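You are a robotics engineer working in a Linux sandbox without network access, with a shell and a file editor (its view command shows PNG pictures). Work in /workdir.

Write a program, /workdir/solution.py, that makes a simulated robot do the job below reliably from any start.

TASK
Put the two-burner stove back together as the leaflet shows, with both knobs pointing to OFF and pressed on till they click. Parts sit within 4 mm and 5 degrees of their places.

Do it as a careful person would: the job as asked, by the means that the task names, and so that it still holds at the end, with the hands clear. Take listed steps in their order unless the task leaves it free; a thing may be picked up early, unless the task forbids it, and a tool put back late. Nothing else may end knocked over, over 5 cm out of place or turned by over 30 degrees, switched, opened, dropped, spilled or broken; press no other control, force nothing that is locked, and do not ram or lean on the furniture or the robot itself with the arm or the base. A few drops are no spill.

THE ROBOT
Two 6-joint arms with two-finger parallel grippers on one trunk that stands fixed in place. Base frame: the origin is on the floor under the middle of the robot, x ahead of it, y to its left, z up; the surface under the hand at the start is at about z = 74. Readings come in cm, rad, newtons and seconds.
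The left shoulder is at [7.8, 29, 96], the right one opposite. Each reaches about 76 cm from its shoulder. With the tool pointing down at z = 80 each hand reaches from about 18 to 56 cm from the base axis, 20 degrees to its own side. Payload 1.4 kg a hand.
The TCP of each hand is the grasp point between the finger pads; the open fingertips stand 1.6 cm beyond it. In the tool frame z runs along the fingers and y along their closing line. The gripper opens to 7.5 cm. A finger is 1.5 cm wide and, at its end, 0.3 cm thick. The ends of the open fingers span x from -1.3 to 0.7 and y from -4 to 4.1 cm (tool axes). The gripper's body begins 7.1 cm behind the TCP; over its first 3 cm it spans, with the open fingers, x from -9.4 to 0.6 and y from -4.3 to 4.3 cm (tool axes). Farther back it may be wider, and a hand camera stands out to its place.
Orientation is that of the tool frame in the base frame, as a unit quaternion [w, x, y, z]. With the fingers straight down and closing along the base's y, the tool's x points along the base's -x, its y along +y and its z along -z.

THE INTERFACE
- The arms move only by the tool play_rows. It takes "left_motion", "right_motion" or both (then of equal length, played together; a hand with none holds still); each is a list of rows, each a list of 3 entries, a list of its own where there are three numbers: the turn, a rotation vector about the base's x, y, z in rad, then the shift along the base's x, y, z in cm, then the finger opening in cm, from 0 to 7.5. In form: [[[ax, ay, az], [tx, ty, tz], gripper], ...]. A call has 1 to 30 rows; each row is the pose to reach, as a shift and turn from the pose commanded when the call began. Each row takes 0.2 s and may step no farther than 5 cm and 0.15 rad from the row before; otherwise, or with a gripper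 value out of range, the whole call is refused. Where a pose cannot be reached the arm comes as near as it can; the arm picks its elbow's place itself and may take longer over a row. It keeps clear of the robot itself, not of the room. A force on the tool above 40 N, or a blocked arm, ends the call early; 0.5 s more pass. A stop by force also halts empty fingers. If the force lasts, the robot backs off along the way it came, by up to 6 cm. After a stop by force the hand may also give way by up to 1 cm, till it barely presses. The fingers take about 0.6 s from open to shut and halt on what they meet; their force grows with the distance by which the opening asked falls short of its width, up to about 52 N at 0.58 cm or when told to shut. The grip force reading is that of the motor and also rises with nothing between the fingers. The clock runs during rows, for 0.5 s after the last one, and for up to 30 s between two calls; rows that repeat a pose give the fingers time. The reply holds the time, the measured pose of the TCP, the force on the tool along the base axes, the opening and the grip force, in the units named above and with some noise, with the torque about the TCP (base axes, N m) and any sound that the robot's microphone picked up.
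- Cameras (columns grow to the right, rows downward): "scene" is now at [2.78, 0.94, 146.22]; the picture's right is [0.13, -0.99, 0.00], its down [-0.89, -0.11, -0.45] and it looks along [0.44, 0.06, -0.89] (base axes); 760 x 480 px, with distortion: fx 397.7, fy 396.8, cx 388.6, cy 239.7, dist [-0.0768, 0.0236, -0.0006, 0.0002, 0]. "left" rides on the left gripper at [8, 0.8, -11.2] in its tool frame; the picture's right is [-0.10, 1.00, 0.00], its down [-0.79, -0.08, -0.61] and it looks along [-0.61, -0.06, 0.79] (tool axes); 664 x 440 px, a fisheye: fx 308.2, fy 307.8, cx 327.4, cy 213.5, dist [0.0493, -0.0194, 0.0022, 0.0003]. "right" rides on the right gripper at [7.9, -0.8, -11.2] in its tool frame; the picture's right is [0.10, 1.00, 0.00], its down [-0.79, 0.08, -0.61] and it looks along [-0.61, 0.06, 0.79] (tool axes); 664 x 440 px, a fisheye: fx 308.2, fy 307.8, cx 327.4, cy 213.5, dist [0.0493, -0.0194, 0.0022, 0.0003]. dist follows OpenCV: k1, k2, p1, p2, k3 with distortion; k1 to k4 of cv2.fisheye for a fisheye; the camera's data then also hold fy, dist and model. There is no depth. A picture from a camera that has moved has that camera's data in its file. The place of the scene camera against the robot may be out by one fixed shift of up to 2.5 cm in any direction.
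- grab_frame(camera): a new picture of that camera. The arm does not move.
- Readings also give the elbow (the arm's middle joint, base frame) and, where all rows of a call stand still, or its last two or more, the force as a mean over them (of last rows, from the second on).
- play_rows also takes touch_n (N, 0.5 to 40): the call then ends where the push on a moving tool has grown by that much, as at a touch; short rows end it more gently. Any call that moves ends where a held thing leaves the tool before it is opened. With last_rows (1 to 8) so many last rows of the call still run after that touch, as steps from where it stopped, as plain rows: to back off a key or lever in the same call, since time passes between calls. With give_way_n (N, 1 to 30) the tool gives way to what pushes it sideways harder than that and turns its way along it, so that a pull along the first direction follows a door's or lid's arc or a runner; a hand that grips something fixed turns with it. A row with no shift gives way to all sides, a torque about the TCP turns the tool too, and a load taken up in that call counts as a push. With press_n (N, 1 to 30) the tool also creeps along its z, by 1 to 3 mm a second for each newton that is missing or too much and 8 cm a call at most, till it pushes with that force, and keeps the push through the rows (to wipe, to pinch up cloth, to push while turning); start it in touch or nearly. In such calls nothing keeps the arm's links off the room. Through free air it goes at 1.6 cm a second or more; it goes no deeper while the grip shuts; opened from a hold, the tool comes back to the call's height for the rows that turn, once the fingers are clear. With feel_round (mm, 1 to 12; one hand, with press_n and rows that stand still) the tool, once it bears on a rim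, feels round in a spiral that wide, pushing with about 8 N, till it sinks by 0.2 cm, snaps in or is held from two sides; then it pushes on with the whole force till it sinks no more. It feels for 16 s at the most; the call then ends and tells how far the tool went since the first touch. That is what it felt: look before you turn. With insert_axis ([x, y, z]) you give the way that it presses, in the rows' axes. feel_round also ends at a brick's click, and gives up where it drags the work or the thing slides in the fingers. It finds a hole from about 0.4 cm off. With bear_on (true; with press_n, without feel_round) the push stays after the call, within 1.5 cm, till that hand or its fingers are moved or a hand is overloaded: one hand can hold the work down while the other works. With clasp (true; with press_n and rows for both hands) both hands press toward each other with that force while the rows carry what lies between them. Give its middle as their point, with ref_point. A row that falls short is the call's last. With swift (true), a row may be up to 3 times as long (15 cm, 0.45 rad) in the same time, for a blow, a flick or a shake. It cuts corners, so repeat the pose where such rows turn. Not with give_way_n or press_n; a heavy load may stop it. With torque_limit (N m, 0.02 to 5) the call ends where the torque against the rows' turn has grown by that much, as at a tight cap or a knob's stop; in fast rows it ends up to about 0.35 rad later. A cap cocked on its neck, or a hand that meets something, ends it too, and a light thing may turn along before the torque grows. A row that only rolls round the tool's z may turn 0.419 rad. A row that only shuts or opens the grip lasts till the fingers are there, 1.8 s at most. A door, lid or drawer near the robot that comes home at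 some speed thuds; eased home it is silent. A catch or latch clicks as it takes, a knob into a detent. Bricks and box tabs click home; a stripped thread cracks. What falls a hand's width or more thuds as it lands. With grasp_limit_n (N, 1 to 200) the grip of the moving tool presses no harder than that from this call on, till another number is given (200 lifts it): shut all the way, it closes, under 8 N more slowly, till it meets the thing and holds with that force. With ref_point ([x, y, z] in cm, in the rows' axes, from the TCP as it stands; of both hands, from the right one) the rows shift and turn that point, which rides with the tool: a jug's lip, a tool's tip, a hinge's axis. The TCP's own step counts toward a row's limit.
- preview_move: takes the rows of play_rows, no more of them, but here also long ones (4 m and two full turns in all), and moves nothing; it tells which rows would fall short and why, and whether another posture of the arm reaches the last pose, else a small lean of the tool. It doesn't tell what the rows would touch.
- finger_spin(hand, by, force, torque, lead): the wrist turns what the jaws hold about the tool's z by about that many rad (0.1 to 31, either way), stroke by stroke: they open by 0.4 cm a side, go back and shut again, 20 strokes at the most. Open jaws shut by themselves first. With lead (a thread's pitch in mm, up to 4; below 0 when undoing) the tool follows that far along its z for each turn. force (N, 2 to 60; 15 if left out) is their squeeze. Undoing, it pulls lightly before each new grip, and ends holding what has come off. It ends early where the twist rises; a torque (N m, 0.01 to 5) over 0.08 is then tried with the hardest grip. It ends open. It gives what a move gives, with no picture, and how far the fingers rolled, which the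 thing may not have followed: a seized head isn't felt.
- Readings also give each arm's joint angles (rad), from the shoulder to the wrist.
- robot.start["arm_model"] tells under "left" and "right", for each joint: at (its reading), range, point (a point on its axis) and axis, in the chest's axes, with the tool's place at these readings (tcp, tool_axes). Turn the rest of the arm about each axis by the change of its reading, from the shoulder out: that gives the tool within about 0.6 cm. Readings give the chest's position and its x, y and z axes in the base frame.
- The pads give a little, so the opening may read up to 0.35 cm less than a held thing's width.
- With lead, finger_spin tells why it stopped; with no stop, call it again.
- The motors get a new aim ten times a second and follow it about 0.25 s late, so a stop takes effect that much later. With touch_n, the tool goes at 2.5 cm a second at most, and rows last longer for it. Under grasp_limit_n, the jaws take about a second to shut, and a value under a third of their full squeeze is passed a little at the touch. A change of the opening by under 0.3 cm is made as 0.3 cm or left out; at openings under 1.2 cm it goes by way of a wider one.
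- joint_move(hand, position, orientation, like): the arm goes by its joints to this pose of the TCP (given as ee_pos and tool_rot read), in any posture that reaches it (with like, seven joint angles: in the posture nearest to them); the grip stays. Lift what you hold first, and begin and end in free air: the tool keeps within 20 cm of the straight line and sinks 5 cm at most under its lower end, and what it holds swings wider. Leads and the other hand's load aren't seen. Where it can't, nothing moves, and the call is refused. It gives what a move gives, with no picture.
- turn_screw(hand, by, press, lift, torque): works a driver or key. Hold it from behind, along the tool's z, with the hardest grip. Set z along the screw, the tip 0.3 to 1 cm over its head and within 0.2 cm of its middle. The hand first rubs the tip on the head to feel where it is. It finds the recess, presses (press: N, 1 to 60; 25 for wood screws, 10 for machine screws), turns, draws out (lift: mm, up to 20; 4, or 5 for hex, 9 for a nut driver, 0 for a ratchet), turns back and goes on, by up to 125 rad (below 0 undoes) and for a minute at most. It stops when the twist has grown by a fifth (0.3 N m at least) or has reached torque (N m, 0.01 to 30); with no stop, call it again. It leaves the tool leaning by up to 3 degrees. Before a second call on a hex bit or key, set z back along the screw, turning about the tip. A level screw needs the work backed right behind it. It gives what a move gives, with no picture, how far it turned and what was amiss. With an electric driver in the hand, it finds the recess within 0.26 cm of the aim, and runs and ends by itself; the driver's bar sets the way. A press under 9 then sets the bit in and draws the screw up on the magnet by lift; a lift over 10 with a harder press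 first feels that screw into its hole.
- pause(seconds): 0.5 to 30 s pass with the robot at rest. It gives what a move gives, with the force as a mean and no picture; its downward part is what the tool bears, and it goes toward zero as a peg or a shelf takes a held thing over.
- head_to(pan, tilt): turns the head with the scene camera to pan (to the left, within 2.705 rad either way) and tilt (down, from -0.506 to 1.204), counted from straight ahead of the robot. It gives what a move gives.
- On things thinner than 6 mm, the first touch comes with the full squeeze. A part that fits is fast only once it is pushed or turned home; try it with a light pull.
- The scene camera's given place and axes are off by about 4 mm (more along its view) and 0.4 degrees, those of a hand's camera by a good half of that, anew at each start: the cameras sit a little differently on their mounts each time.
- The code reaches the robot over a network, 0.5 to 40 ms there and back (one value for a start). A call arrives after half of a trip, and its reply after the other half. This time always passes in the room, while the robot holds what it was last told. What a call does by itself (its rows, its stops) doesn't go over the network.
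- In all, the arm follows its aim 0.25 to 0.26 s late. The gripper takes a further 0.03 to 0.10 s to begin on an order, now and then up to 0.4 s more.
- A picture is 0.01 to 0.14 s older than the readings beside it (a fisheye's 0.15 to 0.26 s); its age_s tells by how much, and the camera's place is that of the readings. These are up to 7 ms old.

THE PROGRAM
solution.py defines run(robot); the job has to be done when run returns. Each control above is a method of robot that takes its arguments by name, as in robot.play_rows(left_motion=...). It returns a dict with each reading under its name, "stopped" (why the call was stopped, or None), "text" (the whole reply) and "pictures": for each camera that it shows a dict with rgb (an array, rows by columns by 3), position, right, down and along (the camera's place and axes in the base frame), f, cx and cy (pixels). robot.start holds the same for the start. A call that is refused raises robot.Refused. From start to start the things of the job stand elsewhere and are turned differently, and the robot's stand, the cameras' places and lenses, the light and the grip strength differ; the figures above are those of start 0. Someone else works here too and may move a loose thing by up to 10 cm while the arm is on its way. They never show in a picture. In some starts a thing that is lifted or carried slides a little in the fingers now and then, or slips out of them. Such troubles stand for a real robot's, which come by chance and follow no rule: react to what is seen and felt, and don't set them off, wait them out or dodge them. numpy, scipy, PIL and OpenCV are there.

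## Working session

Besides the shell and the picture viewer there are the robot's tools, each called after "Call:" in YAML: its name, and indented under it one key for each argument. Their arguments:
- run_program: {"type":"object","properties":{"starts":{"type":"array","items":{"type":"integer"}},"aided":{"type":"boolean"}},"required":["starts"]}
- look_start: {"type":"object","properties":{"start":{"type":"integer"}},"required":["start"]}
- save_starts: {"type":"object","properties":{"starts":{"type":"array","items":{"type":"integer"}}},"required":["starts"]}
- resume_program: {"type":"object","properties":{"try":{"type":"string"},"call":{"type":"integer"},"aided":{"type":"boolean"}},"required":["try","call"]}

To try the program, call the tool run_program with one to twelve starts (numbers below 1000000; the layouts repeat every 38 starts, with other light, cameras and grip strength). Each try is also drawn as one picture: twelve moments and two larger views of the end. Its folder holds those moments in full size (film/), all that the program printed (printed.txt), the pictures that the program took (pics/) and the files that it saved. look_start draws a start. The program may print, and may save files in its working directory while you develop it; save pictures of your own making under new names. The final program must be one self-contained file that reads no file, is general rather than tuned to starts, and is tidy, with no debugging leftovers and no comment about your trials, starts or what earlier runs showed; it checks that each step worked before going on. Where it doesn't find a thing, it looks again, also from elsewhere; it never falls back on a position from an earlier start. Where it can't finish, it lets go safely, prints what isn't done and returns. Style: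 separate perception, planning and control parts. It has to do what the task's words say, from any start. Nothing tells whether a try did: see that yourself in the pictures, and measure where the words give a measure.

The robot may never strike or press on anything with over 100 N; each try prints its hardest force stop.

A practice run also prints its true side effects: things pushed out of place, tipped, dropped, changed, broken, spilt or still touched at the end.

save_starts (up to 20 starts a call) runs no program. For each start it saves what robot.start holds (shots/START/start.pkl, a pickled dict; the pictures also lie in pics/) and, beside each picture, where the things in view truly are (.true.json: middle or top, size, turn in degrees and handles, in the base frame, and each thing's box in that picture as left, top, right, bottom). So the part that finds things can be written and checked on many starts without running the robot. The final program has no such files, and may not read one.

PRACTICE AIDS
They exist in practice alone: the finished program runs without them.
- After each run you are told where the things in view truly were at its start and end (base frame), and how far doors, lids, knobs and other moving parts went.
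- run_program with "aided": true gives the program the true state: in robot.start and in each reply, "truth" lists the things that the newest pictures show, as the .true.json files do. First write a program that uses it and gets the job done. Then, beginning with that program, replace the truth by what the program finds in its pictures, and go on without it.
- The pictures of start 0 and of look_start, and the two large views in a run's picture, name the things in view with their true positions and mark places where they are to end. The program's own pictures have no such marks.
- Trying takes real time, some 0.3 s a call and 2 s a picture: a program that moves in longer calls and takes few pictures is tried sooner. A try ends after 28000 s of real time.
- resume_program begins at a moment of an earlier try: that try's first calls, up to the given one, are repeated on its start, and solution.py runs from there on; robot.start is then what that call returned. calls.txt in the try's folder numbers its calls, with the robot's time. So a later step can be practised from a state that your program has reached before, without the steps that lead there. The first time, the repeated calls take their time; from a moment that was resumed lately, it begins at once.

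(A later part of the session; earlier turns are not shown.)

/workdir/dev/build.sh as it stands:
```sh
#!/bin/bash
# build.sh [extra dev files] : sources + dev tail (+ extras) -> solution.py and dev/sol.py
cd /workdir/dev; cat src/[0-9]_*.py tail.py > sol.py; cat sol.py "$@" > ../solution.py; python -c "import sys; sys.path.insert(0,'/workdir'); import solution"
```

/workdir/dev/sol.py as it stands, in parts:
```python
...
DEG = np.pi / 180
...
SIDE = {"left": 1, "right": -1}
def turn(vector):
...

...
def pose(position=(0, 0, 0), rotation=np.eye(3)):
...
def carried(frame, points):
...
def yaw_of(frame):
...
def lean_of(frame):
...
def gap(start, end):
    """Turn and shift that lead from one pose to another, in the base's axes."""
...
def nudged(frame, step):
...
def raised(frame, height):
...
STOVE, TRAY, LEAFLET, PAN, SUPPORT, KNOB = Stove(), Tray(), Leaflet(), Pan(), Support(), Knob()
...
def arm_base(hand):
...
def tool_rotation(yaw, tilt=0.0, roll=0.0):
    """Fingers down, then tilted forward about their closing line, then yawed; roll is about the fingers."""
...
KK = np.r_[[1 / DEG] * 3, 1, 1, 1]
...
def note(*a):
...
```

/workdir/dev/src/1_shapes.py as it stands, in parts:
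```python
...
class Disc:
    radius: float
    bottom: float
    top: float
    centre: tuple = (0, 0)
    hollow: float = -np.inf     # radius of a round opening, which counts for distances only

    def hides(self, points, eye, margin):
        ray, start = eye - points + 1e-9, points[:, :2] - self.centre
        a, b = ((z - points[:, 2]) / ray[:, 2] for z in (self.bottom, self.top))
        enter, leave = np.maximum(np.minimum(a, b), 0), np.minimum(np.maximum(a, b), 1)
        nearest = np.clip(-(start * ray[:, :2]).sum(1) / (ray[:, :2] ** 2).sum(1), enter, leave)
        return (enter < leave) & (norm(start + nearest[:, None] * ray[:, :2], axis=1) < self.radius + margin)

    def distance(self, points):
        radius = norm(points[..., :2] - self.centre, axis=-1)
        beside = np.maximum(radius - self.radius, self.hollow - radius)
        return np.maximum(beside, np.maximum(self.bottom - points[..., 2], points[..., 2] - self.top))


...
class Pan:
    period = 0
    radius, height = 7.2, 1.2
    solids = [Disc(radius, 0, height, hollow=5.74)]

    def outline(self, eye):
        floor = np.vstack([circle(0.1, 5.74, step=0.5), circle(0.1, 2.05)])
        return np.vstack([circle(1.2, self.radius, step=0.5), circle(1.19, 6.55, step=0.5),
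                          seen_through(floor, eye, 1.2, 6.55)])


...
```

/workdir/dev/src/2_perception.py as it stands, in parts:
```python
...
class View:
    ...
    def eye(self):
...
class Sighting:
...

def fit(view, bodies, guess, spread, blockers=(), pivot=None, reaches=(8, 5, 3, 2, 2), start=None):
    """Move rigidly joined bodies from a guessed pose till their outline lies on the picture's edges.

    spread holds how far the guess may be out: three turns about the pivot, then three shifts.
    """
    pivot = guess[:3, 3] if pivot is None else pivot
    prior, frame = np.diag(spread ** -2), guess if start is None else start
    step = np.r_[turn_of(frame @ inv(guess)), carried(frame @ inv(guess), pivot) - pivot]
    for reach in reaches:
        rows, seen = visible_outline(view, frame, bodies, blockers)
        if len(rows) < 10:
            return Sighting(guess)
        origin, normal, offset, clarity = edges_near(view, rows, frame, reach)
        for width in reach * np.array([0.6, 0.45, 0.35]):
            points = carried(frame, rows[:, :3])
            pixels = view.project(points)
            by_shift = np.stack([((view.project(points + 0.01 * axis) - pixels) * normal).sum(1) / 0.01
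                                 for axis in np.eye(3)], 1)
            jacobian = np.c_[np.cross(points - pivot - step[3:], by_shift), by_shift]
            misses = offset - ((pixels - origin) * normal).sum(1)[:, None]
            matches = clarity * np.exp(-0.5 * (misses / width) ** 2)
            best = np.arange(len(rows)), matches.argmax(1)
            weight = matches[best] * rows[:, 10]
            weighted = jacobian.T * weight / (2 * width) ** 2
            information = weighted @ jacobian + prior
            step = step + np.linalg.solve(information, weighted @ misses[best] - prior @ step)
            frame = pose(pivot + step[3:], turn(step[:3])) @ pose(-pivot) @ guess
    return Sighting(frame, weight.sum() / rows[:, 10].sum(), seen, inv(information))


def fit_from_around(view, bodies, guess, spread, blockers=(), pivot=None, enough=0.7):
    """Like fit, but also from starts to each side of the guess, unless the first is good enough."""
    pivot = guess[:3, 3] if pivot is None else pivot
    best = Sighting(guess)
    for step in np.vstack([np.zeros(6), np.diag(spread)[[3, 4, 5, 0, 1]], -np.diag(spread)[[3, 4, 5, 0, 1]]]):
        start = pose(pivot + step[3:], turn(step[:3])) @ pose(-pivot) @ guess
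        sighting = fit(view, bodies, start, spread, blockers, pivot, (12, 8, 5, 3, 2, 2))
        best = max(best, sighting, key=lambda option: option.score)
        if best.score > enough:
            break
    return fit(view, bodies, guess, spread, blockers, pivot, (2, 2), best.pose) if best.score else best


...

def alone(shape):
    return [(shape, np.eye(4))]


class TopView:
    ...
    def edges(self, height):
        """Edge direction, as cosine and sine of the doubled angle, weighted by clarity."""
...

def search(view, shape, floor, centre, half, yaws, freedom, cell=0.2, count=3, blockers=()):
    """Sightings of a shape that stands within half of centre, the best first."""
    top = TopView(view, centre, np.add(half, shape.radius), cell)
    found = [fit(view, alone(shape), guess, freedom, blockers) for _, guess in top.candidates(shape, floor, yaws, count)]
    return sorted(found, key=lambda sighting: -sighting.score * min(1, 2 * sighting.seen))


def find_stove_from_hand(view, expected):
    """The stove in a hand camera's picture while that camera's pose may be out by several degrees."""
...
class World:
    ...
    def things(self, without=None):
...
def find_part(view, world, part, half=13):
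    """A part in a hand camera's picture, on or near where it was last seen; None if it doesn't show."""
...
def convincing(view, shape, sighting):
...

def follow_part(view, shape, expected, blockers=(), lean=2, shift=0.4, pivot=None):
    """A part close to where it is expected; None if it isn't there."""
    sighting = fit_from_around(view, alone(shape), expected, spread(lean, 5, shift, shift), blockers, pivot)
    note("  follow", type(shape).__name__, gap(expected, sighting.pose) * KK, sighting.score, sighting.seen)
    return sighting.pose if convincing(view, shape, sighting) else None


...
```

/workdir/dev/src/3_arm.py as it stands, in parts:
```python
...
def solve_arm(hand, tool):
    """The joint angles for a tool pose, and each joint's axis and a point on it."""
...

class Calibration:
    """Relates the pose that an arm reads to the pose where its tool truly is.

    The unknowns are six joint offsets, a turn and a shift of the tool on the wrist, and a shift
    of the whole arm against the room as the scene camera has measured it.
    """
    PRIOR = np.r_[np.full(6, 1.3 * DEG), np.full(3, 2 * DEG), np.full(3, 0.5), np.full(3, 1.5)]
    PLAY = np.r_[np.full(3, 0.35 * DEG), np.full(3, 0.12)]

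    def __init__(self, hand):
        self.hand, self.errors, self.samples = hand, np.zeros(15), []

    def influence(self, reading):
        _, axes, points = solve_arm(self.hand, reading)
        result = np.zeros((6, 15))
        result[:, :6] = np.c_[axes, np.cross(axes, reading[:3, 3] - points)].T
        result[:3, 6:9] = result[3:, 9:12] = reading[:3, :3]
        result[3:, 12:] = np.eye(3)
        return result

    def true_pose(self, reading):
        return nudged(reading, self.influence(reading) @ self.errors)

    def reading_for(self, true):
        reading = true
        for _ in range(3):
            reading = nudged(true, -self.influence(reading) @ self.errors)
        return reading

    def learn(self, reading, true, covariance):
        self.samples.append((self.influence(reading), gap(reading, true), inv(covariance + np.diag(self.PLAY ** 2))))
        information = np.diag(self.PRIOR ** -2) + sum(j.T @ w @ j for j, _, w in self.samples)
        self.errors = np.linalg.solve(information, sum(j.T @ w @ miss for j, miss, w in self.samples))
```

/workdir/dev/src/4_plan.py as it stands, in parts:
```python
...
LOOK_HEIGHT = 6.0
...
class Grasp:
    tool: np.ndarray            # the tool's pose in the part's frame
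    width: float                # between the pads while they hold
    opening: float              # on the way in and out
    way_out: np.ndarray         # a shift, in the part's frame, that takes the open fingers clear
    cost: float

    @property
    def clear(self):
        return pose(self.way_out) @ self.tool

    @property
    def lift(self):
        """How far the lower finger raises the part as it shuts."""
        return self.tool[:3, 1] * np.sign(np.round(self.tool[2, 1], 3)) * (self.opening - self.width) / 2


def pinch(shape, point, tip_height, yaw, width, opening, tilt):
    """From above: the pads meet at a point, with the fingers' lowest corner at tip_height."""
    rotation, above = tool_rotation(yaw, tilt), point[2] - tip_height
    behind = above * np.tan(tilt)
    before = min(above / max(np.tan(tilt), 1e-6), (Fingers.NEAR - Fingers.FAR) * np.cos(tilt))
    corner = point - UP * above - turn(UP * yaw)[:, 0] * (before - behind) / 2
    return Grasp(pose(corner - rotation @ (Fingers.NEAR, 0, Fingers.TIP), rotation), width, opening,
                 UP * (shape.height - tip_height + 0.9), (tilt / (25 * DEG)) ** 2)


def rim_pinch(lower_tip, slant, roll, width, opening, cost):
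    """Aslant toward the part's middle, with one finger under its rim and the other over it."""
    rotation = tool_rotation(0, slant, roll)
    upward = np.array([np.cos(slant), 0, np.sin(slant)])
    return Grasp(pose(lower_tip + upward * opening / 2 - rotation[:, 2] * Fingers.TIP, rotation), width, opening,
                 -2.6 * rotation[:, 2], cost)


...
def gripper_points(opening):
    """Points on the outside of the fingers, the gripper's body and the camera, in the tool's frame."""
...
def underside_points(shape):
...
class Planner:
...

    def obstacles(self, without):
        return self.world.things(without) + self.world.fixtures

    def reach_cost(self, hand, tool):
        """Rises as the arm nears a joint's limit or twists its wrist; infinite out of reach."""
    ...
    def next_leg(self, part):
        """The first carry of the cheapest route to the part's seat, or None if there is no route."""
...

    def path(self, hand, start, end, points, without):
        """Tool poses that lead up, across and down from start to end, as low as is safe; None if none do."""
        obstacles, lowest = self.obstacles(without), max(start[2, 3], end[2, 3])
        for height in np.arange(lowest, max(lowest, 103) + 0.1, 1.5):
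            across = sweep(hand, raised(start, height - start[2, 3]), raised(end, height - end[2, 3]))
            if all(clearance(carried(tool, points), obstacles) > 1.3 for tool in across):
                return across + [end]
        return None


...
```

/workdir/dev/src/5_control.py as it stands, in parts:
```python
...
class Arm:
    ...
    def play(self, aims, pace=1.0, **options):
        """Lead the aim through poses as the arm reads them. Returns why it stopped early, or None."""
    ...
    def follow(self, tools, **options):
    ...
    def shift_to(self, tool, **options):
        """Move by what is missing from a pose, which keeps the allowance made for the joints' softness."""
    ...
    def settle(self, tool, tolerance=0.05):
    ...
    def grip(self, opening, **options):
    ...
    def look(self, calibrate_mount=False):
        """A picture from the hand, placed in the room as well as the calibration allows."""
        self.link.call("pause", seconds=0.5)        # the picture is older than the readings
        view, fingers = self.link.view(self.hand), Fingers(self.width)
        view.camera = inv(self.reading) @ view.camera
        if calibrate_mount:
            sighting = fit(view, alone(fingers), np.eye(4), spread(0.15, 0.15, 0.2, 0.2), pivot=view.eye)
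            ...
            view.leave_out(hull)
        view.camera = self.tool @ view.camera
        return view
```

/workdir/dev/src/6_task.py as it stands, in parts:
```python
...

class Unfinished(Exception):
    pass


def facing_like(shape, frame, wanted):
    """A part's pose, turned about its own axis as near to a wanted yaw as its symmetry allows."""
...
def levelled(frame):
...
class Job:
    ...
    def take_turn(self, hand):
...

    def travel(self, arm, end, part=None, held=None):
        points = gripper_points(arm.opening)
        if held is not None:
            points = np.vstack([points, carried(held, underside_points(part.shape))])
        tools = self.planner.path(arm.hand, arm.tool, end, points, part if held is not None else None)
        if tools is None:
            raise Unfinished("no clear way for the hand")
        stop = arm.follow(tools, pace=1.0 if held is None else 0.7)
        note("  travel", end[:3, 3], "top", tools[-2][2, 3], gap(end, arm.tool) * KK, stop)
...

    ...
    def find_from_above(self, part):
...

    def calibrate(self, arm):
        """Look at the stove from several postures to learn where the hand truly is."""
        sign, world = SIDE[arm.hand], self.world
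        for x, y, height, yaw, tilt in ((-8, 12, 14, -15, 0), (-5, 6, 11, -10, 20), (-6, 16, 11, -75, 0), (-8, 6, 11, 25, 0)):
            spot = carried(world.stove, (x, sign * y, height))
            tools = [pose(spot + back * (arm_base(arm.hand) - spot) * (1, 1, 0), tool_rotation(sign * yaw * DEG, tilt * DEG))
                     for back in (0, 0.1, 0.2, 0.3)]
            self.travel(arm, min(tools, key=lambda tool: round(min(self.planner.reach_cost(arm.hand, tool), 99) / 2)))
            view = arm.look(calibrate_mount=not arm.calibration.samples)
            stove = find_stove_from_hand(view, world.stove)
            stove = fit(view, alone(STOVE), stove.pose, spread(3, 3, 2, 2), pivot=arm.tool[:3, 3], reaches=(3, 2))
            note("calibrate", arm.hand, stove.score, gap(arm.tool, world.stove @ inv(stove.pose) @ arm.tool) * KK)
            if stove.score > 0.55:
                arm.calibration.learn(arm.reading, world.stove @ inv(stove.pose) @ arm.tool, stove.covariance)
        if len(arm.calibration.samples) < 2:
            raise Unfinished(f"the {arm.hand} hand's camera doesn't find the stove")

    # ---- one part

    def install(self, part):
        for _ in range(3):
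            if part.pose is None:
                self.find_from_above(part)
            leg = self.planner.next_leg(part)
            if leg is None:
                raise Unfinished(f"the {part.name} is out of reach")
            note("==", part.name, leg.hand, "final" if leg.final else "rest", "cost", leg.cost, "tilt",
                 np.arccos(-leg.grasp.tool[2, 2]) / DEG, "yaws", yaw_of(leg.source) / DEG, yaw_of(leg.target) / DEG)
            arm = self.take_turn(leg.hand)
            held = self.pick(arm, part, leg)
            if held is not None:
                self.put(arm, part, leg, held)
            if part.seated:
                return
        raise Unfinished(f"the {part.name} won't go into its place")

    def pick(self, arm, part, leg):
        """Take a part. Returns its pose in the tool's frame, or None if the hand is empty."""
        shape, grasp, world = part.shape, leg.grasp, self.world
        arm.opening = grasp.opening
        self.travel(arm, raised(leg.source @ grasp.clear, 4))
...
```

View /tmp/a.png

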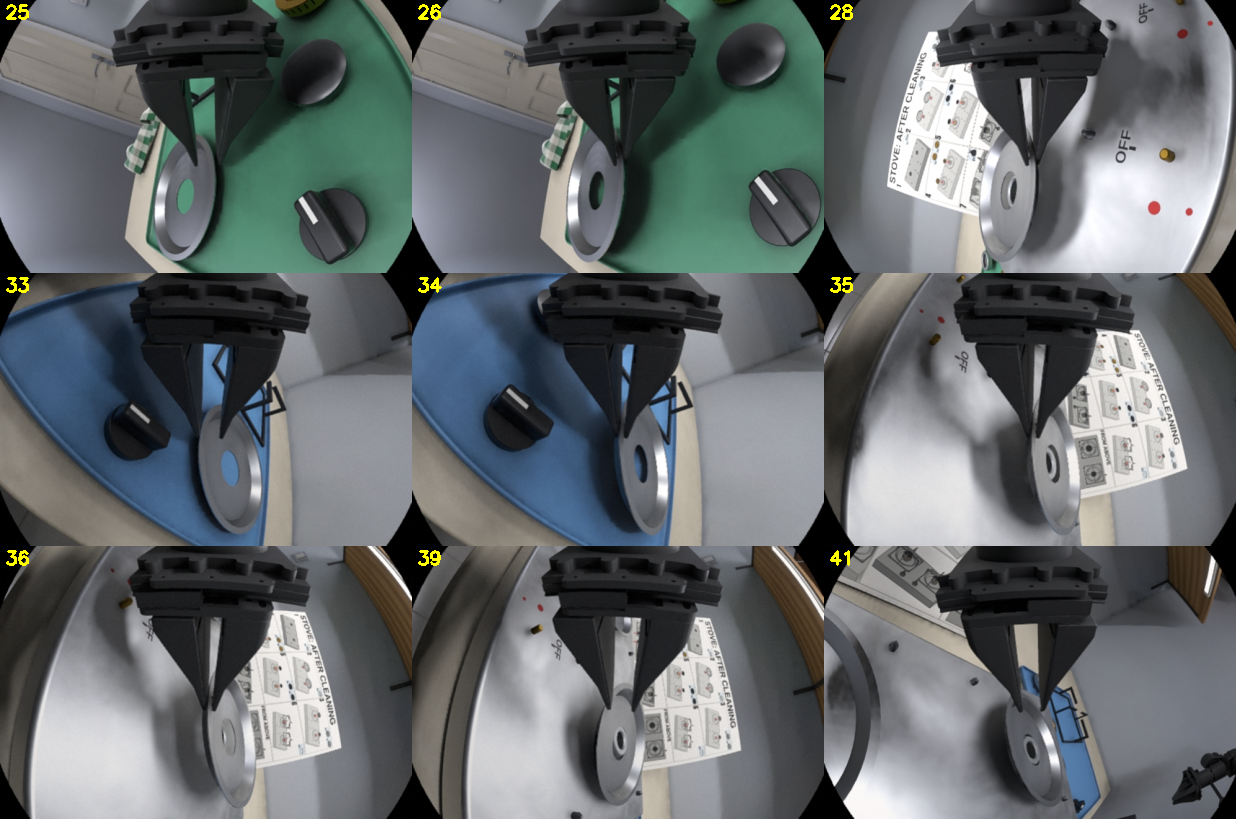

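```bash
cd /workdir/dev; cp -r src src_v1; python - <<'E'
import re
def sub(f,a,b):
    s=open(f).read(); assert s.count(a)==1,(f,a,s.count(a)); open(f,'w').write(s.replace(a,b))
f='src/1_shapes.py'
sub(f,"hollow: float = -np.inf     # radius of a round opening, which counts for distances only","hollow: float = -np.inf     # radius of a round opening")
sub(f,"""        return (enter < leave) & (norm(start + nearest[:, None] * ray[:, :2], axis=1) < self.radius + margin)
""","""        least, *ends = (norm(start + share[:, None] * ray[:, :2], axis=1) for share in (nearest, enter, leave))
        return (enter < leave) & (least < self.radius + margin) & (np.maximum(*ends) > self.hollow - margin)
""")
sub(f,"solids = [Disc(radius, 0, height, hollow=5.74)]","solids = [Disc(radius, 0.1, height, hollow=5.74), Disc(5.74, 0, 0.1, hollow=2.05)]")
f='src/2_perception.py'
sub(f,'''def fit(view, bodies, guess, spread, blockers=(), pivot=None, reaches=(8, 5, 3, 2, 2), start=None):
    """Move rigidly joined bodies from a guessed pose till their outline lies on the picture's edges.

    spread holds how far the guess may be out: three turns about the pivot, then three shifts.
    """
    pivot = guess[:3, 3] if pivot is None else pivot
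    prior, frame = np.diag(spread ** -2), guess if start is None else start
''','''def fit(view, bodies, guess, doubt, blockers=(), pivot=None, reaches=(8, 5, 3, 2, 2), start=None):
    """Move rigidly joined bodies from a guessed pose till their outline lies on the picture's edges.

    doubt is the guess's covariance: three turns about the pivot, then three shifts.
    """
    pivot = guess[:3, 3] if pivot is None else pivot
    prior, frame = inv(doubt), guess if start is None else start
''')
s=open(f).read()
a=s.index("def fit_from_around"); b=s.index("def alone")
s=s[:a]+'''def fit_from_around(view, bodies, guess, doubt, blockers=(), pivot=None, enough=0.7, sizes=(1,)):
    """Like fit, but also from starts to each side of the guess, unless one is good enough."""
    pivot = guess[:3, 3] if pivot is None else pivot
    best, steps = Sighting(guess), np.linalg.cholesky(doubt).T
    for step in np.vstack([np.zeros(6)] + [sign * size * steps for size in sizes for sign in (1, -1)]):
        start = pose(pivot + step[3:], turn(step[:3])) @ pose(-pivot) @ guess
        sighting = fit(view, bodies, start, doubt, blockers, pivot, (12, 8, 5, 3, 2, 2))
        best = max(best, sighting, key=lambda option: option.score)
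        if best.score > enough:
            break
    return fit(view, bodies, guess, doubt, blockers, pivot, (2, 2), best.pose) if best.score else best


def spread(lean, yaw, shift, rise):
    """A covariance from how far a pose may be out, in degrees and cm."""
    return np.diag([lean * DEG, lean * DEG, yaw * DEG, shift, shift, rise]) ** 2


'''+s[b:]
a=s.index("def follow_part")
s=s[:a]+'''def follow_part(view, shape, expected, doubt, blockers=(), pivot=None):
    """A part close to where it is expected; None if it isn't there."""
    sighting = fit_from_around(view, alone(shape), expected, doubt, blockers, pivot, sizes=(1, 2))
    note("  follow", type(shape).__name__, gap(expected, sighting.pose) * KK, sighting.score, sighting.seen)
    return sighting.pose if convincing(view, shape, sighting) else None
'''
s=s.replace("yaws, freedom, cell","yaws, doubt, cell").replace("guess, freedom, blockers","guess, doubt, blockers")
open(f,'w').write(s)
f='src/3_arm.py'
s=open(f).read()
a=s.index("class Calibration")
s=s[:a]+'''class Calibration:
    """Relates the pose that an arm reads to the pose where its tool truly is, by a Kalman filter.

    The unknowns are six joint offsets, a turn and a shift of the tool on the wrist, a shift of the
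    whole arm against the room, and a last turn and shift that fade away from the newest sighting.
    """
    PRIOR = np.repeat([1.3 * DEG, 1.3 * DEG, 2 * DEG, 0.5, 1.5, 0.45 * DEG, 0.2], 3)

    def __init__(self, hand):
        self.hand, self.sighted_at = hand, np.eye(4)
        self.errors, self.covariance = np.zeros(21), np.diag(self.PRIOR ** 2)

    def influence(self, reading):
        _, axes, points = solve_arm(self.hand, reading)
        result = np.c_[np.zeros((6, 15)), np.eye(6)]
        result[:, :6] = np.c_[axes, np.cross(axes, reading[:3, 3] - points)].T
        result[:3, 6:9] = result[3:, 9:12] = reading[:3, :3]
        result[3:, 12:15] = np.eye(3)
        return result

    def lasting(self, reading):
        """For each unknown, the share of it that still holds at this reading."""
        step = gap(self.sighted_at, reading)
        return np.r_[np.ones(15), np.full(6, 0.96 * np.exp(-(norm(step[:3]) / 0.7) ** 2 - (norm(step[3:]) / 22) ** 2))]

    def error_at(self, reading):
        return self.influence(reading) @ (self.lasting(reading) * self.errors)

    def covariance_at(self, reading):
        lasting = self.lasting(reading)
        return np.outer(lasting, lasting) * self.covariance + np.diag((1 - lasting ** 2) * self.PRIOR ** 2)

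    def true_pose(self, reading):
        return nudged(reading, self.error_at(reading))

    def doubt(self, reading):
        """The covariance of true_pose."""
        influence = self.influence(reading)
        return influence @ self.covariance_at(reading) @ influence.T

    def reading_for(self, true):
        reading = true
        for _ in range(3):
            reading = nudged(true, -self.error_at(reading))
        return reading

    def learn(self, reading, true, doubt_left):
        """Take in a pose that was fitted to a picture, beginning with true_pose and its doubt."""
        covariance, doubt = self.covariance_at(reading), self.doubt(reading)
        gain = covariance @ self.influence(reading).T @ inv(doubt)
        self.errors = self.lasting(reading) * self.errors + gain @ (gap(reading, true) - self.error_at(reading))
        self.covariance, self.sighted_at = covariance - gain @ (doubt - doubt_left) @ gain.T, reading


'''
open(f,'w').write(s)
E
grep -n "spread(" src/*.py | cut -c1-170
```

```text
src/2_perception.py:154:def spread(lean, yaw, shift, rise):
src/2_perception.py:251:    return max((fit(view, alone(STOVE), guess, spread(3, 2, 1, 2), reaches=(14, 10, 7, 5, 3, 2, 2))
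src/2_perception.py:261:    return max((fit(view, alone(STOVE), guess, spread(0.4, 2, 1, 2)) for _, guess in found[:3]),
src/2_perception.py:268:    return max((fit(view, alone(LEAFLET), guess, spread(0.1, 3, 2, 0.1), [(STOVE, stove)], reaches=(12, 6, 3, 2))
src/2_perception.py:355:                sighting = fit(view, alone(shape), guess, spread(2, 8, 0.4, 0.2), reaches=(3, 2, 2))
src/2_perception.py:381:                           spread(3, 8, 0.5, 0.5), 0.15, 5, blockers):
src/5_control.py:90:            sighting = fit(view, alone(fingers), np.eye(4), spread(0.15, 0.15, 0.2, 0.2), pivot=view.eye)
src/6_task.py:78:                          np.arange(-16, 17, 2) * DEG, spread(0.2, 3, 1, 0.1), 0.35, 2, world.things())[0]
src/6_task.py:91:            stove = fit(view, self.world.assembly(), self.world.stove, spread(0.4, 0.4, 0.5, 0.5))
src/6_task.py:109:            stove = fit(view, alone(STOVE), stove.pose, spread(3, 3, 2, 2), pivot=arm.tool[:3, 3], reaches=(3, 2))
```

```bash
cd /workdir/dev; python - <<'E'
def sub(f,a,b):
    s=open(f).read(); assert s.count(a)==1,(f,a,s.count(a)); open(f,'w').write(s.replace(a,b))
f='src/6_task.py'
s=open(f).read()
a=s.index("    def calibrate(self, arm):")
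s=s[:a]+'''    def calibrate(self, arm):
        """Look at the stove from several postures to learn where the hand truly is."""
        sign, world, sightings = SIDE[arm.hand], self.world, 0
        for x, y, height, yaw, tilt in ((-8, 12, 14, -15, 0), (-5, 6, 11, -10, 20), (-6, 16, 11, -75, 0), (-8, 6, 11, 25, 0)):
            spot = carried(world.stove, (x, sign * y, height))
            tools = [pose(spot + back * (arm_base(arm.hand) - spot) * (1, 1, 0), tool_rotation(sign * yaw * DEG, tilt * DEG))
                     for back in (0, 0.1, 0.2, 0.3)]
            self.travel(arm, min(tools, key=lambda tool: round(min(self.planner.reach_cost(arm.hand, tool), 99) / 2)))
            view = arm.look(calibrate_mount=not sightings)
            stove = fit(view, alone(STOVE), world.stove, arm.doubt, pivot=arm.tool[:3, 3], reaches=(3, 2),
                        start=find_stove_from_hand(view, world.stove).pose)
            note("calibrate", arm.hand, stove.score, gap(arm.tool, world.stove @ inv(stove.pose) @ arm.tool) * KK)
            if stove.score > 0.55:
                arm.correct(view, world.stove @ inv(stove.pose), stove.covariance)
                sightings += 1
        if sightings < 2:
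            raise Unfinished(f"the {arm.hand} hand's camera doesn't find the stove")

    def register(self, arm, view, part, place):
        """Correct the arm and its view by the stove and by what a part is to rest on. The part is now at place."""
        world = self.world
        landmarks = alone(STOVE) + ([(part.base.shape, inv(world.stove) @ part.base.pose)] if part.base else [])
        blockers = [(other.shape, other.pose) for other in world.parts
                    if other.pose is not None and other not in (part, part.base)] + [(part.shape, place)]
        stove = fit_from_around(view, landmarks, world.stove, arm.doubt, blockers, arm.tool[:3, 3], enough=0.6, sizes=(2,))
        note("  stove", gap(arm.tool, world.stove @ inv(stove.pose) @ arm.tool) * KK, stove.score, stove.seen,
             "sd", np.sqrt(np.diag(stove.covariance))[3:] if stove.score else 0)
        if stove.score > 0.45:
            arm.correct(view, world.stove @ inv(stove.pose), stove.covariance)

    def watch_load(self, arm, load, register=True):
        """Measure how a part sits in the fingers. Returns where that puts it in the room."""
        view, tool = arm.look(), arm.tool
        seen = follow_part(view, load.part.shape, tool @ load.held, load.grasp.doubt(tool), pivot=tool[:3, 3])
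        if seen is not None:
            load.held = inv(tool) @ seen
        if register:
            self.register(arm, view, load.part, tool @ load.held)
        return arm.tool @ load.held

    # ---- one part

    def install(self, part):
        for _ in range(4):
            if part.pose is None:
                self.find_from_above(part)
            leg = self.planner.next_leg(part)
            if leg is None:
                raise Unfinished(f"the {part.name} is out of reach")
            note("==", part.name, leg.hand, "final" if leg.final else "rest", "cost", leg.cost, "tilt",
                 np.arccos(-leg.grasp.tool[2, 2]) / DEG, "yaws", yaw_of(leg.source) / DEG, yaw_of(leg.target) / DEG)
            arm = self.take_turn(leg.hand)
            load = self.pick(arm, part, leg)
            if load is not None:
                self.put(arm, load, leg)
                self.check(arm, part, leg)
            if part.seated:
                return
        raise Unfinished(f"the {part.name} won't go into its place")

    def pick(self, arm, part, leg):
        """Take a part. Returns the load, or None if the hand is empty."""
        shape, grasp, world = part.shape, leg.grasp, self.world
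        arm.opening = grasp.opening
        self.travel(arm, raised(leg.source @ grasp.clear, 4))
        expected, part.pose = part.pose, find_part(arm.look(), world, part)
        if part.pose is None or norm((part.pose - expected)[:2, 3]) > 1.5:
            return None

        def stance():
            frame = part.pose if lean_of(part.pose) > 4 * DEG else levelled(part.pose)
            return facing_like(shape, frame, leg.source)
        arm.follow([stance() @ grasp.clear])
        seen = follow_part(arm.look(), shape, part.pose, spread(2, 5, 0.4, 0.4), world.things(without=part))
        if seen is None:
            return None
        part.pose = seen
        tool = stance() @ grasp.tool
        arm.settle(stance() @ grasp.clear, 0.1)
        stop = arm.shift_to(tool, touch_n=12)
        note("  down", gap(tool, arm.tool) * KK, stop)
        arm.grip(0)
        note("  width", arm.width, grasp.width, self.link.readings[arm.hand + "_finger_force"])
        if abs(arm.width - grasp.width) > 0.6:
            arm.grip(grasp.opening)
            arm.follow([raised(tool, LOOK_HEIGHT)])
            return None
        load, part.pose = Load(part, grasp, inv(grasp.tool) @ pose(grasp.lift)), None
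        stop = arm.follow([raised(tool, 3.0)], pace=0.4)
        self.watch_load(arm, load, register=False)
        note("  lifted", stop, arm.width, "in hand", gap(tool @ inv(grasp.tool), tool @ load.held) * KK)
        return None if stop else load

    def line_up(self, arm, load, goal):
        for _ in range(4):
            arm.settle(goal @ inv(load.held))
            miss = gap(self.watch_load(arm, load), goal)
            note("  servo", miss * KK)
            if norm(miss[3:5]) < 0.1 and abs(miss[5]) < 0.3 and norm(miss[:3]) < 2 * DEG:
                return

    def put(self, arm, load, leg):
        part, goal = load.part, leg.target
        hover = (part.plunge if leg.final else 0.3) + 0.5
        self.travel(arm, raised(goal @ inv(load.held), hover + LOOK_HEIGHT), load)
        self.watch_load(arm, load)
        for offset in TRIAL_OFFSETS:
            self.line_up(arm, load, pose(np.r_[offset, hover]) @ goal)
            stop = arm.shift_to(pose(np.r_[offset, -0.1]) @ goal @ inv(load.held), touch_n=12)
            if part.shape is KNOB and leg.final:
                note("  down", gap(goal, arm.tool @ load.held) * KK, stop, self.link.readings[arm.hand + "_contact_force"])
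                stop = arm.play([arm.aim] * 10, press_n=20, insert_axis=[0, 0, -1])
                note("  pressed", stop, self.link.readings["text"][-300:])
            miss = gap(goal, self.watch_load(arm, load))
            note("  down", miss * KK, stop, self.link.readings[arm.hand + "_contact_force"])
            if miss[5] < 0.5 * part.plunge or not leg.final:
                break
            arm.shift_to(raised(arm.tool, hover + 0.3 - miss[5]))
        arm.shift_to(raised(arm.tool, load.grasp.lift[2]))
        arm.grip(min(load.grasp.opening, arm.width + 1.4))
        out = pose(goal[:3, :3] @ load.grasp.way_out) @ arm.tool
        arm.follow([out, raised(out, 3)], pace=0.5)

    def check(self, arm, part, leg):
        """Look at a part that has been let go."""
        view = arm.look()
        self.register(arm, view, part, leg.target)
        part.pose = follow_part(view, part.shape, leg.target, spread(3, 3, 0.3, 0.3), self.world.things(without=part))
        if part.pose is not None:
            miss = gap(leg.target, part.pose)
            part.seated = leg.final and norm(miss[3:5]) < 0.4 and miss[5] < 0.5 * part.plunge
            note("  placed", inv(self.world.stove) @ part.pose[:, 3], part.seated)


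def run(robot):
    job = Job(robot)
    try:
        job.run()
    except Unfinished as reason:
        print("Not done:", reason)
'''
open(f,'w').write(s)
sub(f,'''    def travel(self, arm, end, part=None, held=None):
        points = gripper_points(arm.opening)
        if held is not None:
            points = np.vstack([points, carried(held, underside_points(part.shape))])
        tools = self.planner.path(arm.hand, arm.tool, end, points, part if held is not None else None)
''','''    def travel(self, arm, end, load=None):
        points = gripper_points(arm.opening)
        if load is not None:
            points = np.vstack([points, carried(load.held, underside_points(load.part.shape))])
        tools = self.planner.path(arm.hand, arm.tool, end, points)
''')
sub(f,"pace=1.0 if held is None else 0.7","pace=1.0 if load is None else 0.7")
sub(f,'''class Unfinished(Exception):
    pass
''','''TRIAL_OFFSETS = np.array([(0, 0), (0, 0), (0.2, 0), (-0.2, 0), (0, 0.2), (0, -0.2)])


class Unfinished(Exception):
    pass


@dataclass
class Load:
    part: Part
    grasp: Grasp
    held: np.ndarray            # the part's pose in the tool's frame
''')
f='src/4_plan.py'
sub(f,"def path(self, hand, start, end, points, without):","def path(self, hand, start, end, points):")
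sub(f,"obstacles, lowest = self.obstacles(without), max","obstacles, lowest = self.obstacles(), max")
sub(f,"def obstacles(self, without):","def obstacles(self, without=None):")
sub(f,'''    cost: float

    @property
    def clear(self):''','''    cost: float
    play: tuple                 # how far the part may turn (degrees) and shift in the fingers, in the tool's axes

    def doubt(self, tool):
        axes = np.kron(np.eye(2), tool[:3, :3]) * np.multiply(self.play, [DEG] * 3 + [1] * 3)
        return axes @ axes.T

    @property
    def clear(self):''')
sub(f,"(tilt / (25 * DEG)) ** 2)","(tilt / (25 * DEG)) ** 2, (2, 5, 2, 0.3, 0.15, 0.3))")
sub(f,"-2.6 * rotation[:, 2], cost)","-2.6 * rotation[:, 2], cost, (5, 3, 3, 0.25, 0.2, 0.25))")
f='src/5_control.py'
sub(f,'''    @property
    def width(self):''','''    @property
    def doubt(self):
        return self.calibration.doubt(self.reading)

    @property
    def width(self):''')
sub(f,'''        view.camera = self.tool @ view.camera
        return view
''','''        view.camera = self.tool @ view.camera
        return view

    def correct(self, view, correction, doubt_left):
        """Take in that the newest view, and the tool with it, truly lies elsewhere."""
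        self.calibration.learn(self.reading, correction @ self.tool, doubt_left)
        view.camera = correction @ view.camera
''')
E
./build.sh
```

```text
(no output)
```

Call:
run_program:
  starts: [0]
  aided: true

```text
start 0: the program ran to its end; ended at 363 s after 282 calls; force stops 0; side effects: none; picture: runs/011_start0/film.png
truly, at the start (base frame, cm): two-burner stove middle [38.4, 7.1, 77.7], turned -93.0 degrees; drip pan middle [30.8, 56.3, 75.0], turned -177.0 degrees; large burner cup middle [58.2, -26.7, 75.4], turned 15.0 degrees; large flame ring middle [47.2, 38.1, 75.2], turned 119.0 degrees; large burner cap middle [37.6, -24.6, 75.0], turned -91.0 degrees; pan support middle [51.7, 55.8, 77.0], turned -90.0 degrees; drip pan middle [32.3, -40.4, 75.0], turned -91.0 degrees; small burner cup middle [58.1, 41.2, 75.4], turned -5.0 degrees; small flame ring middle [46.8, -24.8, 75.2], turned -91.0 degrees; small burner cap middle [38.0, 40.0, 75.0], turned -90.0 degrees; pan support middle [51.1, -40.6, 77.0], turned -91.0 degrees; stove knob middle [28.8, 40.0, 75.5], turned -55.0 degrees; stove knob middle [26.7, -28.7, 75.5], turned 8.0 degrees; blue stove tray middle [42.2, -35.1, 74.6], turned -91.0 degrees; stove leaflet middle [69.8, 11.0, 87.3], turned -85.0 degrees
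truly, at the end (base frame, cm): two-burner stove middle [38.4, 7.1, 77.7], turned -93.0 degrees; drip pan middle [41.4, 18.9, 80.8], turned 116.0 degrees; large burner cup middle [41.4, 18.8, 81.5], turned 70.0 degrees; large flame ring middle [47.2, 38.1, 75.2], turned 119.0 degrees; large burner cap middle [37.6, -24.6, 75.0], turned -91.0 degrees; pan support middle [51.7, 55.8, 77.0], turned -90.0 degrees; drip pan middle [40.1, -4.9, 80.8], turned -34.0 degrees; small burner cup middle [51.0, 23.4, 81.2], turned -29.0 degrees; small flame ring middle [46.8, -24.8, 75.2], turned -91.0 degrees; small burner cap middle [38.0, 40.0, 75.0], turned -90.0 degrees; pan support middle [51.1, -40.6, 77.0], turned -91.0 degrees; stove knob middle [28.8, 40.0, 75.5], turned -55.0 degrees; stove knob middle [26.7, -28.7, 75.5], turned 8.0 degrees; stove leaflet middle [69.8, 11.0, 87.3], turned -85.0 degrees; green stove tray middle [42.7, 50.4, 74.6], turned -90.0 degrees
Not done: the small burner cup isn't in sight
```

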